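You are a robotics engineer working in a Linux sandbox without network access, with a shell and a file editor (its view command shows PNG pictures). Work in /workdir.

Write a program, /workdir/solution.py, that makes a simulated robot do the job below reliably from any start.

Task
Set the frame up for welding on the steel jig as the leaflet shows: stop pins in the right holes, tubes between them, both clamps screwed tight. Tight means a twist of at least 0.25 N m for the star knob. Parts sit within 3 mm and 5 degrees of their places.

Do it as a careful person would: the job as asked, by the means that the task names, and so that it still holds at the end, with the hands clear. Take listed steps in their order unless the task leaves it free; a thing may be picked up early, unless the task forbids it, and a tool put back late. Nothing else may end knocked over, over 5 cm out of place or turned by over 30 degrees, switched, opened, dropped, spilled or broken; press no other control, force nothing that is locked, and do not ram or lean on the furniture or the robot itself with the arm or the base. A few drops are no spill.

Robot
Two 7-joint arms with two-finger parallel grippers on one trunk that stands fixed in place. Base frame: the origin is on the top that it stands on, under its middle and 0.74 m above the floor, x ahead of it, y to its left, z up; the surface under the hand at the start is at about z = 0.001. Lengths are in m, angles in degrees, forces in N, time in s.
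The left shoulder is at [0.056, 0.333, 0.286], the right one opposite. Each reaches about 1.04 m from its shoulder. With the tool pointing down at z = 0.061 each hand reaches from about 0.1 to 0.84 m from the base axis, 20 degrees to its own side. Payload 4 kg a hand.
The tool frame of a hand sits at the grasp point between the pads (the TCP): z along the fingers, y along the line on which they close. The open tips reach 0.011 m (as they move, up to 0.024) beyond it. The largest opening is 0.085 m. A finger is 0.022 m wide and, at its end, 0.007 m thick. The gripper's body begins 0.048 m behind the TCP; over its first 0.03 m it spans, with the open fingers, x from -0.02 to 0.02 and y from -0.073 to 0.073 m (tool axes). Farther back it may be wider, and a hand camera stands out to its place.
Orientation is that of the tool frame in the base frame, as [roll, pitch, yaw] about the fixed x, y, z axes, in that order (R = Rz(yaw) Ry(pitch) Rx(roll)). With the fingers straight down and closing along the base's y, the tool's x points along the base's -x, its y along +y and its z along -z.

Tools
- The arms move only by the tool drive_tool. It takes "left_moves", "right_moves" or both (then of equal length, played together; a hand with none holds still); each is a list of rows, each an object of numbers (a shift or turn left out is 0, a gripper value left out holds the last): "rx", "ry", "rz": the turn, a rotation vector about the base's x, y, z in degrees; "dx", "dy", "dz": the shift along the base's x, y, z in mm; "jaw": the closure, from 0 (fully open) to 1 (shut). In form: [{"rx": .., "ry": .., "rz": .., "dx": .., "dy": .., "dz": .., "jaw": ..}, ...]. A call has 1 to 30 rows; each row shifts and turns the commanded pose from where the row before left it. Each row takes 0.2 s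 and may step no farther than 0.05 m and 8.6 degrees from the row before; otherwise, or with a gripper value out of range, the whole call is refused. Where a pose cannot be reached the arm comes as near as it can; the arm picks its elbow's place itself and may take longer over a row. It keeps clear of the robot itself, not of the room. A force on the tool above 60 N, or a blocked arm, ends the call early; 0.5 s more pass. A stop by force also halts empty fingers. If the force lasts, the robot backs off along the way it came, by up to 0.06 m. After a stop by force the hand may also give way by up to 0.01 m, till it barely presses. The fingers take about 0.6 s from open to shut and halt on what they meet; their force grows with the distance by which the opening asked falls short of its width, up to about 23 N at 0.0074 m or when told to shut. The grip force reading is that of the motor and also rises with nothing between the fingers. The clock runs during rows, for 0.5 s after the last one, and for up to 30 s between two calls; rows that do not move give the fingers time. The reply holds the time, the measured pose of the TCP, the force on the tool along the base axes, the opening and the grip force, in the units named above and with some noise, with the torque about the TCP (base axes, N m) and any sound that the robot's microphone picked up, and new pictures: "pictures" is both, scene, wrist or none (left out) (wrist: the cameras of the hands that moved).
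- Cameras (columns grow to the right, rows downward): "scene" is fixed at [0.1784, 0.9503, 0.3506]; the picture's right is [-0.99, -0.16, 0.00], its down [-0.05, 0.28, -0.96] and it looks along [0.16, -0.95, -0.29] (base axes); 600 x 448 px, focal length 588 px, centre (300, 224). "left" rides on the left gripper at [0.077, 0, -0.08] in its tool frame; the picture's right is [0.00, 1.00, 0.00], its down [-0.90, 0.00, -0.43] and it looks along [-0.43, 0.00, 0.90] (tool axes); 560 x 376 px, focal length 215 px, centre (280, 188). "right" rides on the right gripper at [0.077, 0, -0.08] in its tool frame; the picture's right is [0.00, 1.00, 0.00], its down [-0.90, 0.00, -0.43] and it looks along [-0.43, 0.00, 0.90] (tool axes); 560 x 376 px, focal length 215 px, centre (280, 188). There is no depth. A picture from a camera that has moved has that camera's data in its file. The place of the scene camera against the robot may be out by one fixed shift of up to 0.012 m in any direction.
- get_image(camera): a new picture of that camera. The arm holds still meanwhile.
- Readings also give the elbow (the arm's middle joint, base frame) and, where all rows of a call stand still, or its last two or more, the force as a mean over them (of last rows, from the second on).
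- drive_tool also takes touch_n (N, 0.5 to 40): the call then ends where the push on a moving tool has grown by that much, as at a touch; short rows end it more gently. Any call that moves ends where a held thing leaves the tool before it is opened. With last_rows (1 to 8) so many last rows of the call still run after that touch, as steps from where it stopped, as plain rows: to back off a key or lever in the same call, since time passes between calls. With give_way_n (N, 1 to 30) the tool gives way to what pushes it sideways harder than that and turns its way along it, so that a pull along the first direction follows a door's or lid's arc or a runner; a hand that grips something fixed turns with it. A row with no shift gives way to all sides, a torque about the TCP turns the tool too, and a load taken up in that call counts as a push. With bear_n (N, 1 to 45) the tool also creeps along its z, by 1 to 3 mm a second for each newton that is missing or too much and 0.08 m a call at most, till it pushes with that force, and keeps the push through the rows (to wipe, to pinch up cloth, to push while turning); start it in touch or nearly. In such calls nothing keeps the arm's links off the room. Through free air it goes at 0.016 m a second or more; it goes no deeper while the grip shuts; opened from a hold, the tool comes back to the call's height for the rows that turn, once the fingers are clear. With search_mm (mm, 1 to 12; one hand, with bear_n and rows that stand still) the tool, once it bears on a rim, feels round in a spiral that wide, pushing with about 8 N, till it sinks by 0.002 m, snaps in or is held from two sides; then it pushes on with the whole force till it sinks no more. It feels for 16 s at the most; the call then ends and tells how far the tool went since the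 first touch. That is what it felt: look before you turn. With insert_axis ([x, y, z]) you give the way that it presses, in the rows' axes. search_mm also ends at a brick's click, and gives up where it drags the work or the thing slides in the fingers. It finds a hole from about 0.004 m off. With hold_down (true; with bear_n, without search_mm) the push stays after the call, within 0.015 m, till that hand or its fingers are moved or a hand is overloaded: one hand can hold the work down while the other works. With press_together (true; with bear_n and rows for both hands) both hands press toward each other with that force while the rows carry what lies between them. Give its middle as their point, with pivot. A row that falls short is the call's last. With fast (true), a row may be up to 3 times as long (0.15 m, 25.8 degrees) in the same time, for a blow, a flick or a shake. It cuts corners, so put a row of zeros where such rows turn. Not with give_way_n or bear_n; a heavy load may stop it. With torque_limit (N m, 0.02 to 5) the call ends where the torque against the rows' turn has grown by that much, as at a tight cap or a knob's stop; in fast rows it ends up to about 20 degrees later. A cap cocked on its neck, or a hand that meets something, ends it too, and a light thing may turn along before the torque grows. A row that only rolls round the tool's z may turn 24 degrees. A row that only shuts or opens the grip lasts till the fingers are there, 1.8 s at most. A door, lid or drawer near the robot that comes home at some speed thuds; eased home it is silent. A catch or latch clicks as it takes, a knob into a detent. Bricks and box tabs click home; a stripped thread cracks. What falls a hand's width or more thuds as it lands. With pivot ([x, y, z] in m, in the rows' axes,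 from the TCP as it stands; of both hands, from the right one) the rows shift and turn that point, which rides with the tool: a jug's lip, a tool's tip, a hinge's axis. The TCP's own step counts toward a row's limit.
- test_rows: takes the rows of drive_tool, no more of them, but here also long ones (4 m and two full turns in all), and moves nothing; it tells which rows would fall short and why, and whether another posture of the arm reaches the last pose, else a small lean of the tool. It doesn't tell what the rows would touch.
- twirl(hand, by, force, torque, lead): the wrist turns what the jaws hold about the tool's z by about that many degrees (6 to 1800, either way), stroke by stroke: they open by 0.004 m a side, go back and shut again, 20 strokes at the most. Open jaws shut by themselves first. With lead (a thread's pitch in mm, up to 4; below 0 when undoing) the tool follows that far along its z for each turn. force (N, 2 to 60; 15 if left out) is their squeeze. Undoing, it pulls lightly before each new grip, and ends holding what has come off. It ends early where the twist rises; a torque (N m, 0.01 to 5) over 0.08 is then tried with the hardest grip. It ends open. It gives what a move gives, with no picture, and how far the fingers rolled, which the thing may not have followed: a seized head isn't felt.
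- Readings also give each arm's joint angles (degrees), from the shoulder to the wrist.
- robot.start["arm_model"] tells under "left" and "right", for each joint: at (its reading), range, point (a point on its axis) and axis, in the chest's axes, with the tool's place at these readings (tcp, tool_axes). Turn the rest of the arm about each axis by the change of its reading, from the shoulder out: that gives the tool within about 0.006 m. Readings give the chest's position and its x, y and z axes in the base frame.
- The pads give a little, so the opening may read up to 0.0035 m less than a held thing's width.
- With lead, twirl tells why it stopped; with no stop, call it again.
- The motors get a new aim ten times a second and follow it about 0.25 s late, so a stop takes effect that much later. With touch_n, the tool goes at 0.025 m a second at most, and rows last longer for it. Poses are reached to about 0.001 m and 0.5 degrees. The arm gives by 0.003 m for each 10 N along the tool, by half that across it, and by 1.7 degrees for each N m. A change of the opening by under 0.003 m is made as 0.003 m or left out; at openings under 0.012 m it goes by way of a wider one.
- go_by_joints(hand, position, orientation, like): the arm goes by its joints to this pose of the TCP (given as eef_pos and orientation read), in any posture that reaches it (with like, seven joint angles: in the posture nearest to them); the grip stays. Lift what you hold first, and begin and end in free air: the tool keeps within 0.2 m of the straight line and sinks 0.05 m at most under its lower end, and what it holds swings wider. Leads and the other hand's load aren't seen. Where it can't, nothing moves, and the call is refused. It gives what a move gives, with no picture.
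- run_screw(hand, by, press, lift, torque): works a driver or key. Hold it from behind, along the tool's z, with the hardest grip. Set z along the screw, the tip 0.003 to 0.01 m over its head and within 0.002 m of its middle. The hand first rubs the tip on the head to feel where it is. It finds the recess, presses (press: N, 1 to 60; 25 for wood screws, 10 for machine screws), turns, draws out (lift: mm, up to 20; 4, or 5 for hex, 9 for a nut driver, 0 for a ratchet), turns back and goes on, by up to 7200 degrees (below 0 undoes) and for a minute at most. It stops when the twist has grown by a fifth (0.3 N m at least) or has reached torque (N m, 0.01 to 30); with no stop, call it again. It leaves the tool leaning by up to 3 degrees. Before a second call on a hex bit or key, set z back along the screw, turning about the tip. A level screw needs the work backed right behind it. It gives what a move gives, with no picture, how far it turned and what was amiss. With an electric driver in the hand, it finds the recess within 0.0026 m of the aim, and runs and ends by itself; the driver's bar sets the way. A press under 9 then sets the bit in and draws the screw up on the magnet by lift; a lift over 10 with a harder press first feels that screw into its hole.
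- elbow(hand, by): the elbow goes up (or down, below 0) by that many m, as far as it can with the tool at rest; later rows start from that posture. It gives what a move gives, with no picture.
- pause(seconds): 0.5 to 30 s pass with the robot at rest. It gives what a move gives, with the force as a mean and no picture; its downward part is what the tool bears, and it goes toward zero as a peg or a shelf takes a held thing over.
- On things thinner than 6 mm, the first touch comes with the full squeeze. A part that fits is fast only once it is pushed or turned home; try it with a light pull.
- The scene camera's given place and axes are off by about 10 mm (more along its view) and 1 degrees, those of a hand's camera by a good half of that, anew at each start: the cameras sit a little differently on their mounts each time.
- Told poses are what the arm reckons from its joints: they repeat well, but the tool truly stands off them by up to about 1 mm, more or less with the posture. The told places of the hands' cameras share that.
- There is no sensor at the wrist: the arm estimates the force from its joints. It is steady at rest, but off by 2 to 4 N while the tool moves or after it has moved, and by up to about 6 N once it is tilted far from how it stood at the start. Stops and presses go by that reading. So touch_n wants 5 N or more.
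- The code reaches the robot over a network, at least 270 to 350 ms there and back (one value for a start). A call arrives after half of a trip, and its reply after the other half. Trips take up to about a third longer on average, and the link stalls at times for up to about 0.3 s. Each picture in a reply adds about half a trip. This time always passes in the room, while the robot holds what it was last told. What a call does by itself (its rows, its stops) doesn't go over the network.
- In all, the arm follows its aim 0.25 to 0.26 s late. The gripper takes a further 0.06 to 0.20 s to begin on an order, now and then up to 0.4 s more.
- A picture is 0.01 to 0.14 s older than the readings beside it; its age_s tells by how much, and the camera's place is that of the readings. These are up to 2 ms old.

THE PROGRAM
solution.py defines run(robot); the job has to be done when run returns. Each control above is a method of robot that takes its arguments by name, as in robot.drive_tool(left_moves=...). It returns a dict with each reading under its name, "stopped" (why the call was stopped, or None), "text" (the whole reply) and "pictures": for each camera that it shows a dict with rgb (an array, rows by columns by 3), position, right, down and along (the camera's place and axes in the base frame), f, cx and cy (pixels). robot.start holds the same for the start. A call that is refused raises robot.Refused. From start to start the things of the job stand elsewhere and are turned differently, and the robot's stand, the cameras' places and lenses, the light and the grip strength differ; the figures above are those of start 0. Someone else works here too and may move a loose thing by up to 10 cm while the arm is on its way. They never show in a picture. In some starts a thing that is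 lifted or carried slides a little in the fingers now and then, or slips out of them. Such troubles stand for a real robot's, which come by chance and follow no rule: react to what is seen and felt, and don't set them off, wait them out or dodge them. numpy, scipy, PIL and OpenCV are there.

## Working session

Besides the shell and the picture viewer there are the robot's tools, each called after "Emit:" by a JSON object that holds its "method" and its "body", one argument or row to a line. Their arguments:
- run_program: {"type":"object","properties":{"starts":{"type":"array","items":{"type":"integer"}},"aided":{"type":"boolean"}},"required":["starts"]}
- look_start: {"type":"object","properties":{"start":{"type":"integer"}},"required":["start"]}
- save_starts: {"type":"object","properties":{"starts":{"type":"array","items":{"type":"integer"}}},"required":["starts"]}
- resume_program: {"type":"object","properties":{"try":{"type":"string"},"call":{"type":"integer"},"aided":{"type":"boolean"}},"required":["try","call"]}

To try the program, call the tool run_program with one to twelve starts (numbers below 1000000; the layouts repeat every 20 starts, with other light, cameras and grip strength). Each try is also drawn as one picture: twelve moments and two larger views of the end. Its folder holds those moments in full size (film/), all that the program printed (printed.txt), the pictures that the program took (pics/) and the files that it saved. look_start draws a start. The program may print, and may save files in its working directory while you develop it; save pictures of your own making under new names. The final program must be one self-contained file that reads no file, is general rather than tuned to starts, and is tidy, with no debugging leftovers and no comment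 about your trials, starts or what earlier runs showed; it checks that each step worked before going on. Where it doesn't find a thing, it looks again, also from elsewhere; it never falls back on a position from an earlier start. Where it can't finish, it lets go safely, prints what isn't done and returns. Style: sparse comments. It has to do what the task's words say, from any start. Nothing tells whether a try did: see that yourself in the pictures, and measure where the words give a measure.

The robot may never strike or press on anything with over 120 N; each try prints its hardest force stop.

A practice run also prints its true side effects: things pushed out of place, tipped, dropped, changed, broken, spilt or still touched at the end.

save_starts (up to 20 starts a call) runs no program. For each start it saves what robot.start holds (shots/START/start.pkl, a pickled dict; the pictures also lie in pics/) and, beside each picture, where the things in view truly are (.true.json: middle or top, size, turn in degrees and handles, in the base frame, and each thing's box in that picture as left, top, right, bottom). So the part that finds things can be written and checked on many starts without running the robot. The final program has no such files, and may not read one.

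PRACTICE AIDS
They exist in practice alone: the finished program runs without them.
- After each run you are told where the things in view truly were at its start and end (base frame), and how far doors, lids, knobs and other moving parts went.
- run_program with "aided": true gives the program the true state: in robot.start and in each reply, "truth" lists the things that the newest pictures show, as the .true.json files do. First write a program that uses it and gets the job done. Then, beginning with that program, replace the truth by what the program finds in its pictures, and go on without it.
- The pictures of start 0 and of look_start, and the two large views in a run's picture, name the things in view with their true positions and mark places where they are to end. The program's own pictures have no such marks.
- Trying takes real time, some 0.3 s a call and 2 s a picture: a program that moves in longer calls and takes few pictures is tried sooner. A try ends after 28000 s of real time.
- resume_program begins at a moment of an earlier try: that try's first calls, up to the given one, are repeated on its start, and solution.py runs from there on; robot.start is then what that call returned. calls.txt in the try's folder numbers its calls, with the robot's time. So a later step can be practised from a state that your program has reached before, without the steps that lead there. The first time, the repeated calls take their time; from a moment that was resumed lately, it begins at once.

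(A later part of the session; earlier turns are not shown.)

Emit:
{"method": "run_program", "body": {
  "starts": [6,7,8,9,10,11,12,13,14,15,16,17],
  "aided": true
}}

```text
start 6: the program ran to its end; ended at 1499 s after 578 calls; force stops 0; side effects: none; picture: runs/014_start6/film.png
truly, at the start (base frame, m): stop pin middle [0.188, 0.364, 0.035], turned -90.0 degrees; stop pin middle [0.25, 0.364, 0.035], turned -90.0 degrees; stop pin middle [0.312, 0.364, 0.035], turned -90.0 degrees; stop pin middle [0.374, 0.364, 0.035], turned -90.0 degrees; stop pin middle [0.188, 0.306, 0.035], turned -90.0 degrees; stop pin middle [0.25, 0.306, 0.035], turned -90.0 degrees; stop pin middle [0.312, 0.306, 0.035], turned -90.0 degrees; stop pin middle [0.374, 0.306, 0.035], turned -90.0 degrees; long tube middle [0.164, 0.235, 0.013], turned -180.0 degrees; short tube middle [0.329, -0.284, 0.013], turned 3.0 degrees; long tube middle [0.307, -0.221, 0.013], turned 7.0 degrees; short tube middle [0.264, -0.352, 0.013], turned -6.0 degrees; cross tube middle [0.268, -0.427, 0.013], turned -80.0 degrees; clamp bar middle [0.045, -0.169, 0.008], turned -116.0 degrees; clamp bar middle [-0.06, -0.35, 0.008], turned -78.0 degrees; star knob middle [0.293, 0.438, 0.014], turned -99.0 degrees
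truly, at the end (base frame, m): stop pin middle [0.181, 0.105, 0.044], turned -103.0 degrees; stop pin middle [0.231, 0.155, 0.044], turned -138.0 degrees; stop pin middle [0.331, 0.155, 0.044], turned -132.0 degrees; stop pin middle [0.381, 0.105, 0.044], turned -129.0 degrees; stop pin middle [0.181, -0.095, 0.044], turned -74.0 degrees; stop pin middle [0.231, -0.145, 0.044], turned -107.0 degrees; stop pin middle [0.331, -0.145, 0.044], turned -143.0 degrees; stop pin middle [0.381, -0.095, 0.044], turned -141.0 degrees; long tube middle [0.206, 0.004, 0.048], turned -90.0 degrees; short tube middle [0.28, 0.129, 0.048], turned -180.0 degrees; long tube middle [0.356, 0.005, 0.047], turned 90.0 degrees; short tube middle [0.281, -0.119, 0.048], turned 0.0 degrees; cross tube middle [0.28, 0.005, 0.048], turned -90.0 degrees; clamp bar middle [0.281, 0.054, 0.067], turned 0.0 degrees; clamp bar middle [0.282, -0.045, 0.067], turned 0.0 degrees; star knob middle [0.281, 0.055, 0.088], turned -157.0 degrees
clock 1499.0 calls 578 ['435:no way to the place of the clamp bar at x = 0 mm, y = -50 mm', '445:the left arm did not get there: stopped in row 3 (left hand)']

start 7: the program ran to its end; ended at 1335 s after 539 calls; force stops 0; side effects: none; picture: runs/014_start7/film.png
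truly, at the start (base frame, m): stop pin middle [0.288, 0.264, 0.035], turned -90.0 degrees; stop pin middle [0.35, 0.264, 0.035], turned -90.0 degrees; stop pin middle [0.412, 0.264, 0.035], turned -90.0 degrees; stop pin middle [0.474, 0.264, 0.035], turned -90.0 degrees; stop pin middle [0.288, 0.206, 0.035], turned -90.0 degrees; stop pin middle [0.35, 0.206, 0.035], turned -90.0 degrees; stop pin middle [0.412, 0.206, 0.035], turned -90.0 degrees; stop pin middle [0.474, 0.206, 0.035], turned -90.0 degrees; long tube middle [0.4, 0.146, 0.013], turned 177.0 degrees; short tube middle [0.427, -0.388, 0.013], turned -6.0 degrees; long tube middle [0.335, -0.316, 0.013], turned 1.0 degrees; short tube middle [0.44, -0.456, 0.013], turned 3.0 degrees; cross tube middle [0.566, -0.521, 0.013], turned -84.0 degrees; clamp bar middle [0.224, -0.057, 0.008], turned 93.0 degrees; clamp bar middle [0.092, -0.47, 0.008], turned 159.0 degrees; star knob middle [0.202, 0.258, 0.014], turned -9.0 degrees
truly, at the end (base frame, m): stop pin middle [0.281, 0.005, 0.044], turned -123.0 degrees; stop pin middle [0.331, 0.055, 0.044], turned -119.0 degrees; stop pin middle [0.431, 0.055, 0.044], turned -113.0 degrees; stop pin middle [0.481, 0.005, 0.044], turned -117.0 degrees; stop pin middle [0.281, -0.195, 0.044], turned -129.0 degrees; stop pin middle [0.331, -0.245, 0.044], turned -126.0 degrees; stop pin middle [0.431, -0.245, 0.044], turned -126.0 degrees; stop pin middle [0.481, -0.195, 0.044], turned -119.0 degrees; long tube middle [0.455, -0.095, 0.048], turned 90.0 degrees; short tube middle [0.381, 0.03, 0.048], turned -180.0 degrees; long tube middle [0.306, -0.096, 0.048], turned -90.0 degrees; short tube middle [0.381, -0.22, 0.048], turned 0.0 degrees; cross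 tube middle [0.381, -0.096, 0.048], turned -90.0 degrees; clamp bar middle [0.381, -0.046, 0.067], turned 0.0 degrees; clamp bar middle [0.381, -0.145, 0.067], turned 180.0 degrees; star knob middle [0.381, -0.045, 0.088], turned -101.0 degrees
clock 1334.7 calls 539 None

start 8: the program ran to its end; ended at 1317 s after 520 calls; force stops 0; side effects: none; picture: runs/014_start8/film.png
truly, at the start (base frame, m): stop pin middle [0.288, 0.364, 0.035], turned -90.0 degrees; stop pin middle [0.35, 0.364, 0.035], turned -90.0 degrees; stop pin middle [0.412, 0.364, 0.035], turned -90.0 degrees; stop pin middle [0.474, 0.364, 0.035], turned -90.0 degrees; stop pin middle [0.288, 0.306, 0.035], turned -90.0 degrees; stop pin middle [0.35, 0.306, 0.035], turned -90.0 degrees; stop pin middle [0.412, 0.306, 0.035], turned -90.0 degrees; stop pin middle [0.474, 0.306, 0.035], turned -90.0 degrees; long tube middle [0.337, 0.231, 0.013], turned -179.0 degrees; short tube middle [0.46, -0.289, 0.013], turned -4.0 degrees; long tube middle [0.301, -0.208, 0.013], turned 168.0 degrees; short tube middle [0.448, -0.348, 0.013], turned 4.0 degrees; cross tube middle [0.445, -0.44, 0.013], turned -98.0 degrees; clamp bar middle [0.217, -0.458, 0.008], turned 1.0 degrees; clamp bar middle [0.062, -0.165, 0.008], turned -92.0 degrees; star knob middle [0.549, 0.321, 0.014], turned 79.0 degrees
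truly, at the end (base frame, m): stop pin middle [0.281, 0.105, 0.044], turned -143.0 degrees; stop pin middle [0.331, 0.155, 0.044], turned -137.0 degrees; stop pin middle [0.431, 0.155, 0.044], turned -127.0 degrees; stop pin middle [0.481, 0.105, 0.044], turned -118.0 degrees; stop pin middle [0.281, -0.095, 0.044], turned -107.0 degrees; stop pin middle [0.331, -0.145, 0.044], turned -139.0 degrees; stop pin middle [0.431, -0.145, 0.044], turned -142.0 degrees; stop pin middle [0.481, -0.095, 0.044], turned -134.0 degrees; long tube middle [0.456, 0.005, 0.047], turned 90.0 degrees; short tube middle [0.382, 0.13, 0.048], turned -180.0 degrees; long tube middle [0.306, 0.004, 0.048], turned -90.0 degrees; short tube middle [0.381, -0.12, 0.048], turned 0.0 degrees; cross tube middle [0.381, 0.005, 0.048], turned -90.0 degrees; clamp bar middle [0.381, -0.045, 0.067], turned 0.0 degrees; clamp bar middle [0.381, 0.055, 0.067], turned 0.0 degrees; star knob middle [0.381, 0.055, 0.088], turned 24.0 degrees
clock 1316.5 calls 520 ['392:the clamp bar slipped out']

start 9: the program ran to its end; ended at 1311 s after 518 calls; force stops 0; side effects: none; picture: runs/014_start9/film.png
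truly, at the start (base frame, m): stop pin middle [0.288, 0.064, 0.035], turned -90.0 degrees; stop pin middle [0.35, 0.064, 0.035], turned -90.0 degrees; stop pin middle [0.412, 0.064, 0.035], turned -90.0 degrees; stop pin middle [0.474, 0.064, 0.035], turned -90.0 degrees; stop pin middle [0.288, 0.006, 0.035], turned -90.0 degrees; stop pin middle [0.35, 0.006, 0.035], turned -90.0 degrees; stop pin middle [0.412, 0.006, 0.035], turned -90.0 degrees; stop pin middle [0.474, 0.006, 0.035], turned -90.0 degrees; long tube middle [0.346, -0.067, 0.013], turned -175.0 degrees; short tube middle [0.468, -0.591, 0.013], turned 4.0 degrees; long tube middle [0.376, -0.518, 0.013], turned -2.0 degrees; short tube middle [0.467, -0.651, 0.013], turned 4.0 degrees; cross tube middle [0.535, -0.717, 0.013], turned -89.0 degrees; clamp bar middle [0.127, -0.457, 0.008], turned -38.0 degrees; clamp bar middle [0.267, -0.692, 0.008], turned -128.0 degrees; star knob middle [0.134, 0.061, 0.014], turned -161.0 degrees
truly, at the end (base frame, m): stop pin middle [0.281, -0.195, 0.044], turned -119.0 degrees; stop pin middle [0.331, -0.144, 0.044], turned -104.0 degrees; stop pin middle [0.431, -0.144, 0.044], turned -105.0 degrees; stop pin middle [0.481, -0.195, 0.044], turned -112.0 degrees; stop pin middle [0.281, -0.395, 0.044], turned -149.0 degrees; stop pin middle [0.331, -0.445, 0.044], turned -164.0 degrees; stop pin middle [0.431, -0.445, 0.044], turned -152.0 degrees; stop pin middle [0.482, -0.395, 0.044], turned -144.0 degrees; long tube middle [0.307, -0.295, 0.048], turned -90.0 degrees; short tube middle [0.382, -0.17, 0.048], turned 180.0 degrees; long tube middle [0.456, -0.295, 0.047], turned 90.0 degrees; short tube middle [0.382, -0.419, 0.048], turned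 0.0 degrees; cross tube middle [0.382, -0.295, 0.048], turned -90.0 degrees; clamp bar middle [0.382, -0.245, 0.067], turned 0.0 degrees; clamp bar middle [0.382, -0.345, 0.067], turned 0.0 degrees; star knob middle [0.381, -0.345, 0.088], turned 78.0 degrees
clock 1310.7 calls 518 None

start 10: the program ran to its end; ended at 1725 s after 609 calls; force stops 0; side effects: none; picture: runs/014_start10/film.png
truly, at the start (base frame, m): stop pin middle [0.238, 0.214, 0.035], turned -90.0 degrees; stop pin middle [0.3, 0.214, 0.035], turned -90.0 degrees; stop pin middle [0.362, 0.214, 0.035], turned -90.0 degrees; stop pin middle [0.424, 0.214, 0.035], turned -90.0 degrees; stop pin middle [0.238, 0.156, 0.035], turned -90.0 degrees; stop pin middle [0.3, 0.156, 0.035], turned -90.0 degrees; stop pin middle [0.362, 0.156, 0.035], turned -90.0 degrees; stop pin middle [0.424, 0.156, 0.035], turned -90.0 degrees; long tube middle [0.288, 0.1, 0.013], turned 177.0 degrees; short tube middle [0.43, -0.436, 0.013], turned -11.0 degrees; long tube middle [0.276, -0.369, 0.013], turned -2.0 degrees; short tube middle [0.41, -0.497, 0.013], turned 4.0 degrees; cross tube middle [0.403, -0.58, 0.013], turned -107.0 degrees; clamp bar middle [0.228, -0.497, 0.008], turned 69.0 degrees; clamp bar middle [0.051, -0.492, 0.008], turned 123.0 degrees; star knob middle [0.471, 0.276, 0.014], turned 22.0 degrees
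truly, at the end (base frame, m): stop pin middle [0.231, -0.045, 0.044], turned -93.0 degrees; stop pin middle [0.282, 0.005, 0.044], turned -103.0 degrees; stop pin middle [0.381, 0.005, 0.044], turned -99.0 degrees; stop pin middle [0.431, -0.045, 0.044], turned -122.0 degrees; stop pin middle [0.231, -0.245, 0.044], turned -125.0 degrees; stop pin middle [0.281, -0.295, 0.044], turned -128.0 degrees; stop pin middle [0.381, -0.295, 0.044], turned -134.0 degrees; stop pin middle [0.431, -0.245, 0.044], turned -121.0 degrees; long tube middle [0.257, -0.146, 0.047], turned -90.0 degrees; short tube middle [0.331, -0.021, 0.048], turned -180.0 degrees; long tube middle [0.406, -0.145, 0.048], turned 90.0 degrees; short tube middle [0.331, -0.27, 0.048], turned 0.0 degrees; cross tube middle [0.332, -0.145, 0.048], turned -90.0 degrees; clamp bar middle [0.332, -0.096, 0.067], turned -180.0 degrees; clamp bar middle [0.332, -0.195, 0.067], turned -180.0 degrees; star knob middle [0.331, -0.095, 0.088], turned -94.0 degrees
clock 1725.0 calls 609 ['563:the star knob is not where it was']

start 11: the program ran to its end; ended at 1573 s after 561 calls; force stops 0; side effects: none; picture: runs/014_start11/film.png
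truly, at the start (base frame, m): stop pin middle [0.288, 0.414, 0.035], turned -90.0 degrees; stop pin middle [0.35, 0.414, 0.035], turned -90.0 degrees; stop pin middle [0.412, 0.414, 0.035], turned -90.0 degrees; stop pin middle [0.474, 0.414, 0.035], turned -90.0 degrees; stop pin middle [0.288, 0.356, 0.035], turned -90.0 degrees; stop pin middle [0.35, 0.356, 0.035], turned -90.0 degrees; stop pin middle [0.412, 0.356, 0.035], turned -90.0 degrees; stop pin middle [0.474, 0.356, 0.035], turned -90.0 degrees; long tube middle [0.315, 0.279, 0.013], turned 177.0 degrees; short tube middle [0.452, -0.244, 0.013], turned -2.0 degrees; long tube middle [0.342, -0.19, 0.013], turned -3.0 degrees; short tube middle [0.478, -0.318, 0.013], turned -14.0 degrees; cross tube middle [0.527, -0.389, 0.013], turned 85.0 degrees; clamp bar middle [0.186, -0.008, 0.008], turned 74.0 degrees; clamp bar middle [0.275, -0.34, 0.008], turned -97.0 degrees; star knob middle [0.625, 0.305, 0.014], turned 140.0 degrees
truly, at the end (base frame, m): stop pin middle [0.28, 0.155, 0.044], turned -152.0 degrees; stop pin middle [0.331, 0.206, 0.044], turned -127.0 degrees; stop pin middle [0.431, 0.206, 0.044], turned -113.0 degrees; stop pin middle [0.481, 0.155, 0.044], turned -127.0 degrees; stop pin middle [0.281, -0.045, 0.044], turned -126.0 degrees; stop pin middle [0.331, -0.095, 0.044], turned -148.0 degrees; stop pin middle [0.431, -0.095, 0.044], turned -148.0 degrees; stop pin middle [0.481, -0.045, 0.044], turned -132.0 degrees; long tube middle [0.456, 0.056, 0.047], turned 90.0 degrees; short tube middle [0.381, 0.18, 0.048], turned -180.0 degrees; long tube middle [0.306, 0.056, 0.048], turned -90.0 degrees; short tube middle [0.38, -0.067, 0.048], turned 0.0 degrees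; cross tube middle [0.381, 0.056, 0.048], turned 90.0 degrees; clamp bar middle [0.381, 0.106, 0.067], turned 0.0 degrees; clamp bar middle [0.381, 0.005, 0.067], turned 0.0 degrees; star knob middle [0.381, 0.005, 0.088], turned 75.0 degrees
clock 1572.6 calls 561 ['222:the stop pin at x = 50 mm, y = 150 mm on the jig does not go']

start 12: the program ran to its end; ended at 1303 s after 500 calls; force stops 0; side effects: none; picture: runs/014_start12/film.png
truly, at the start (base frame, m): stop pin middle [0.188, 0.164, 0.035], turned -90.0 degrees; stop pin middle [0.25, 0.164, 0.035], turned -90.0 degrees; stop pin middle [0.312, 0.164, 0.035], turned -90.0 degrees; stop pin middle [0.374, 0.164, 0.035], turned -90.0 degrees; stop pin middle [0.188, 0.106, 0.035], turned -90.0 degrees; stop pin middle [0.25, 0.106, 0.035], turned -90.0 degrees; stop pin middle [0.312, 0.106, 0.035], turned -90.0 degrees; stop pin middle [0.374, 0.106, 0.035], turned -90.0 degrees; long tube middle [0.354, 0.035, 0.013], turned -179.0 degrees; short tube middle [0.387, -0.498, 0.013], turned -4.0 degrees; long tube middle [0.227, -0.445, 0.013], turned 0.0 degrees; short tube middle [0.329, -0.561, 0.013], turned -8.0 degrees; cross tube middle [0.383, -0.643, 0.013], turned -109.0 degrees; clamp bar middle [0.181, -0.587, 0.008], turned -98.0 degrees; clamp bar middle [0.079, -0.558, 0.008], turned -84.0 degrees; star knob middle [0.467, 0.233, 0.014], turned -27.0 degrees
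truly, at the end (base frame, m): stop pin middle [0.181, -0.095, 0.044], turned -99.0 degrees; stop pin middle [0.231, -0.045, 0.044], turned -95.0 degrees; stop pin middle [0.332, -0.045, 0.044], turned -100.0 degrees; stop pin middle [0.381, -0.095, 0.044], turned -119.0 degrees; stop pin middle [0.181, -0.295, 0.044], turned -17.0 degrees; stop pin middle [0.231, -0.345, 0.044], turned -121.0 degrees; stop pin middle [0.331, -0.345, 0.044], turned -149.0 degrees; stop pin middle [0.382, -0.295, 0.044], turned -143.0 degrees; long tube middle [0.356, -0.194, 0.047], turned 90.0 degrees; short tube middle [0.281, -0.07, 0.048], turned -180.0 degrees; long tube middle [0.206, -0.195, 0.048], turned -90.0 degrees; short tube middle [0.281, -0.318, 0.048], turned 0.0 degrees; cross tube middle [0.281, -0.194, 0.048], turned -90.0 degrees; clamp bar middle [0.281, -0.145, 0.067], turned 0.0 degrees; clamp bar middle [0.281, -0.245, 0.067], turned 0.0 degrees; star knob middle [0.281, -0.245, 0.088], turned -48.0 degrees
clock 1303.2 calls 500 None

start 13: the program ran to its end; ended at 1348 s after 509 calls; force stops 0; side effects: none; picture: runs/014_start13/film.png
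truly, at the start (base frame, m): stop pin middle [0.288, 0.364, 0.035], turned -90.0 degrees; stop pin middle [0.35, 0.364, 0.035], turned -90.0 degrees; stop pin middle [0.412, 0.364, 0.035], turned -90.0 degrees; stop pin middle [0.474, 0.364, 0.035], turned -90.0 degrees; stop pin middle [0.288, 0.306, 0.035], turned -90.0 degrees; stop pin middle [0.35, 0.306, 0.035], turned -90.0 degrees; stop pin middle [0.412, 0.306, 0.035], turned -90.0 degrees; stop pin middle [0.474, 0.306, 0.035], turned -90.0 degrees; long tube middle [0.366, 0.236, 0.013], turned -174.0 degrees; short tube middle [0.486, -0.299, 0.013], turned 3.0 degrees; long tube middle [0.459, -0.236, 0.013], turned -1.0 degrees; short tube middle [0.436, -0.363, 0.013], turned 0.0 degrees; cross tube middle [0.421, -0.428, 0.013], turned -104.0 degrees; clamp bar middle [0.068, -0.178, 0.008], turned -119.0 degrees; clamp bar middle [0.25, -0.383, 0.008], turned -37.0 degrees; star knob middle [0.172, 0.206, 0.014], turned 149.0 degrees
truly, at the end (base frame, m): stop pin middle [0.281, 0.105, 0.044], turned -145.0 degrees; stop pin middle [0.331, 0.156, 0.044], turned -130.0 degrees; stop pin middle [0.431, 0.156, 0.044], turned -115.0 degrees; stop pin middle [0.481, 0.105, 0.044], turned -116.0 degrees; stop pin middle [0.281, -0.095, 0.044], turned -104.0 degrees; stop pin middle [0.331, -0.145, 0.044], turned -142.0 degrees; stop pin middle [0.431, -0.145, 0.044], turned -136.0 degrees; stop pin middle [0.481, -0.095, 0.044], turned -138.0 degrees; long tube middle [0.306, 0.004, 0.048], turned -90.0 degrees; short tube middle [0.382, 0.129, 0.048], turned 180.0 degrees; long tube middle [0.456, 0.005, 0.048], turned 90.0 degrees; short tube middle [0.381, -0.118, 0.048], turned 0.0 degrees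; cross tube middle [0.382, 0.005, 0.048], turned -90.0 degrees; clamp bar middle [0.381, 0.055, 0.067], turned 180.0 degrees; clamp bar middle [0.382, -0.045, 0.067], turned 0.0 degrees; star knob middle [0.381, 0.055, 0.088], turned 22.0 degrees
clock 1348.3 calls 509 ['256:the long tube is not where it was']

start 14: the program ran to its end; ended at 1281 s after 491 calls; force stops 0; side effects: none; picture: runs/014_start14/film.png
truly, at the start (base frame, m): stop pin middle [0.288, 0.464, 0.035], turned -90.0 degrees; stop pin middle [0.35, 0.464, 0.035], turned -90.0 degrees; stop pin middle [0.412, 0.464, 0.035], turned -90.0 degrees; stop pin middle [0.474, 0.464, 0.035], turned -90.0 degrees; stop pin middle [0.288, 0.406, 0.035], turned -90.0 degrees; stop pin middle [0.35, 0.406, 0.035], turned -90.0 degrees; stop pin middle [0.412, 0.406, 0.035], turned -90.0 degrees; stop pin middle [0.474, 0.406, 0.035], turned -90.0 degrees; long tube middle [0.351, 0.343, 0.013], turned 177.0 degrees; short tube middle [0.444, -0.189, 0.013], turned 4.0 degrees; long tube middle [0.394, -0.118, 0.013], turned -2.0 degrees; short tube middle [0.423, -0.257, 0.013], turned -2.0 degrees; cross tube middle [0.442, -0.352, 0.013], turned -95.0 degrees; clamp bar middle [0.106, -0.185, 0.008], turned 19.0 degrees; clamp bar middle [0.273, -0.263, 0.008], turned -68.0 degrees; star knob middle [0.616, 0.442, 0.014], turned 169.0 degrees
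truly, at the end (base frame, m): stop pin middle [0.281, 0.205, 0.044], turned -151.0 degrees; stop pin middle [0.331, 0.256, 0.044], turned -127.0 degrees; stop pin middle [0.431, 0.256, 0.044], turned -118.0 degrees; stop pin middle [0.481, 0.206, 0.044], turned -126.0 degrees; stop pin middle [0.281, 0.005, 0.044], turned -168.0 degrees; stop pin middle [0.431, -0.045, 0.044], turned -150.0 degrees; stop pin middle [0.481, 0.005, 0.044], turned -142.0 degrees; long tube middle [0.307, 0.104, 0.048], turned -90.0 degrees; short tube middle [0.384, 0.23, 0.048], turned 180.0 degrees; long tube middle [0.456, 0.105, 0.047], turned 90.0 degrees; short tube middle [0.381, -0.019, 0.048], turned 0.0 degrees; cross tube middle [0.382, 0.105, 0.048], turned -90.0 degrees; clamp bar middle [0.38, 0.055, 0.067], turned 0.0 degrees; clamp bar middle [0.38, 0.155, 0.067], turned 0.0 degrees; star knob middle [0.381, 0.155, 0.088], turned 90.0 degrees; star knob middle [0.381, 0.055, 0.088], turned -167.0 degrees
clock 1281.2 calls 491 None

start 15: the program ran to its end; ended at 1196 s after 486 calls; force stops 0; side effects: none; picture: runs/014_start15/film.png
truly, at the start (base frame, m): stop pin middle [0.288, 0.264, 0.035], turned -90.0 degrees; stop pin middle [0.35, 0.264, 0.035], turned -90.0 degrees; stop pin middle [0.412, 0.264, 0.035], turned -90.0 degrees; stop pin middle [0.474, 0.264, 0.035], turned -90.0 degrees; stop pin middle [0.288, 0.206, 0.035], turned -90.0 degrees; stop pin middle [0.35, 0.206, 0.035], turned -90.0 degrees; stop pin middle [0.412, 0.206, 0.035], turned -90.0 degrees; stop pin middle [0.474, 0.206, 0.035], turned -90.0 degrees; long tube middle [0.359, 0.134, 0.013], turned 179.0 degrees; short tube middle [0.469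, -0.381, 0.013], turned 3.0 degrees; long tube middle [0.314, -0.301, 0.013], turned -12.0 degrees; short tube middle [0.488, -0.443, 0.013], turned -2.0 degrees; cross tube middle [0.458, -0.521, 0.013], turned -71.0 degrees; clamp bar middle [0.13, -0.47, 0.008], turned 117.0 degrees; clamp bar middle [0.304, -0.487, 0.008], turned -99.0 degrees; star knob middle [0.647, 0.238, 0.014], turned -44.0 degrees
truly, at the end (base frame, m): stop pin middle [0.281, 0.005, 0.044], turned -126.0 degrees; stop pin middle [0.331, 0.055, 0.044], turned -127.0 degrees; stop pin middle [0.431, 0.056, 0.044], turned -111.0 degrees; stop pin middle [0.482, 0.005, 0.044], turned -122.0 degrees; stop pin middle [0.281, -0.195, 0.044], turned -136.0 degrees; stop pin middle [0.331, -0.245, 0.044], turned -135.0 degrees; stop pin middle [0.431, -0.245, 0.044], turned -128.0 degrees; stop pin middle [0.482, -0.195, 0.044], turned -125.0 degrees; long tube middle [0.456, -0.094, 0.048], turned 90.0 degrees; short tube middle [0.382, 0.03, 0.048], turned -180.0 degrees; long tube middle [0.307, -0.095, 0.048], turned -90.0 degrees; short tube middle [0.382, -0.219, 0.048], turned 0.0 degrees; cross tube middle [0.382, -0.095, 0.048], turned -90.0 degrees; clamp bar middle [0.382, -0.144, 0.067], turned 180.0 degrees; clamp bar middle [0.382, -0.045, 0.067], turned 0.0 degrees; star knob middle [0.381, -0.145, 0.088], turned -150.0 degrees
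clock 1196.3 calls 486 None

start 16: the program ran to its end; ended at 1187 s after 476 calls; force stops 0; side effects: none; picture: runs/014_start16/film.png
truly, at the start (base frame, m): stop pin middle [0.238, 0.214, 0.035], turned -90.0 degrees; stop pin middle [0.3, 0.214, 0.035], turned -90.0 degrees; stop pin middle [0.362, 0.214, 0.035], turned -90.0 degrees; stop pin middle [0.424, 0.214, 0.035], turned -90.0 degrees; stop pin middle [0.238, 0.156, 0.035], turned -90.0 degrees; stop pin middle [0.3, 0.156, 0.035], turned -90.0 degrees; stop pin middle [0.362, 0.156, 0.035], turned -90.0 degrees; stop pin middle [0.424, 0.156, 0.035], turned -90.0 degrees; long tube middle [0.321, 0.077, 0.013], turned -167.0 degrees; short tube middle [0.39, -0.44, 0.013], turned 4.0 degrees; long tube middle [0.343, -0.386, 0.013], turned 1.0 degrees; short tube middle [0.382, -0.501, 0.013], turned -1.0 degrees; cross tube middle [0.275, -0.567, 0.013], turned -88.0 degrees; clamp bar middle [-0.007, -0.483, 0.008], turned -41.0 degrees; clamp bar middle [0.168, -0.494, 0.008], turned -86.0 degrees; star knob middle [0.394, 0.314, 0.014], turned 5.0 degrees
truly, at the end (base frame, m): stop pin middle [0.231, -0.045, 0.044], turned -106.0 degrees; stop pin middle [0.281, 0.006, 0.044], turned -95.0 degrees; stop pin middle [0.382, 0.006, 0.044], turned -102.0 degrees; stop pin middle [0.431, -0.045, 0.044], turned -119.0 degrees; stop pin middle [0.231, -0.245, 0.044], turned -121.0 degrees; stop pin middle [0.281, -0.295, 0.044], turned -119.0 degrees; stop pin middle [0.382, -0.295, 0.044], turned -137.0 degrees; stop pin middle [0.431, -0.245, 0.044], turned -121.0 degrees; long tube middle [0.406, -0.144, 0.047], turned 90.0 degrees; short tube middle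 [0.333, -0.02, 0.048], turned -180.0 degrees; long tube middle [0.257, -0.144, 0.048], turned -90.0 degrees; short tube middle [0.331, -0.268, 0.048], turned 0.0 degrees; cross tube middle [0.332, -0.144, 0.048], turned -90.0 degrees; clamp bar middle [0.332, -0.195, 0.067], turned 0.0 degrees; clamp bar middle [0.331, -0.095, 0.067], turned 0.0 degrees; star knob middle [0.331, -0.195, 0.088], turned -101.0 degrees
clock 1186.5 calls 476 None

start 17: the program ran to its end; ended at 1376 s after 490 calls; force stops 0; side effects: none; picture: runs/014_start17/film.png
truly, at the start (base frame, m): stop pin middle [0.288, 0.314, 0.035], turned -90.0 degrees; stop pin middle [0.35, 0.314, 0.035], turned -90.0 degrees; stop pin middle [0.412, 0.314, 0.035], turned -90.0 degrees; stop pin middle [0.474, 0.314, 0.035], turned -90.0 degrees; stop pin middle [0.288, 0.256, 0.035], turned -90.0 degrees; stop pin middle [0.35, 0.256, 0.035], turned -90.0 degrees; stop pin middle [0.412, 0.256, 0.035], turned -90.0 degrees; stop pin middle [0.474, 0.256, 0.035], turned -90.0 degrees; long tube middle [0.416, 0.2, 0.013], turned 179.0 degrees; short tube middle [0.452, -0.348, 0.013], turned -4.0 degrees; long tube middle [0.359, -0.28, 0.013], turned -5.0 degrees; short tube middle [0.425, -0.407, 0.013], turned -178.0 degrees; cross tube middle [0.451, -0.451, 0.013], turned -90.0 degrees; clamp bar middle [0.144, -0.13, 0.008], turned -133.0 degrees; clamp bar middle [0.53, -0.504, 0.008], turned 172.0 degrees; star knob middle [0.225, 0.4, 0.014], turned -164.0 degrees
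truly, at the end (base frame, m): stop pin middle [0.281, 0.055, 0.044], turned -92.0 degrees; stop pin middle [0.332, 0.105, 0.044], turned -124.0 degrees; stop pin middle [0.431, 0.105, 0.044], turned -123.0 degrees; stop pin middle [0.481, 0.055, 0.044], turned -125.0 degrees; stop pin middle [0.281, -0.145, 0.044], turned -131.0 degrees; stop pin middle [0.331, -0.195, 0.044], turned -140.0 degrees; stop pin middle [0.431, -0.195, 0.044], turned -138.0 degrees; stop pin middle [0.481, -0.145, 0.044], turned -122.0 degrees; long tube middle [0.457, -0.044, 0.048], turned 90.0 degrees; short tube middle [0.382, 0.079, 0.048], turned 180.0 degrees; long tube middle [0.307, -0.045, 0.048], turned -90.0 degrees; short tube middle [0.429, -0.421, 0.013], turned -178.0 degrees; cross tube middle [0.451, -0.452, 0.013], turned -89.0 degrees; clamp bar middle [0.144, -0.13, 0.008], turned -133.0 degrees; clamp bar middle [0.53, -0.504, 0.008], turned 172.0 degrees; star knob middle [0.225, 0.4, 0.014], turned -164.0 degrees
Stopped: too many tries at the short tube at x = 0 mm, y = -124 mm on the jig
Not done: short tube at x = 0 mm, y = -124 mm on the jig
Not done: cross tube at x = 0 mm, y = 0 mm on the jig
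Not done: clamp bar at x = 0 mm, y = 50 mm on the jig
Not done: clamp bar at x = 0 mm, y = -50 mm on the jig
Not done: star knob at x = 0 mm, y = 50 mm on the jig
Not done: star knob at x = 0 mm, y = -50 mm on the jig
clock 1375.9 calls 490 ['329:the short tube slipped out', '488:too many tries at the short tube at x = 0 mm, y = -124 mm on']
```

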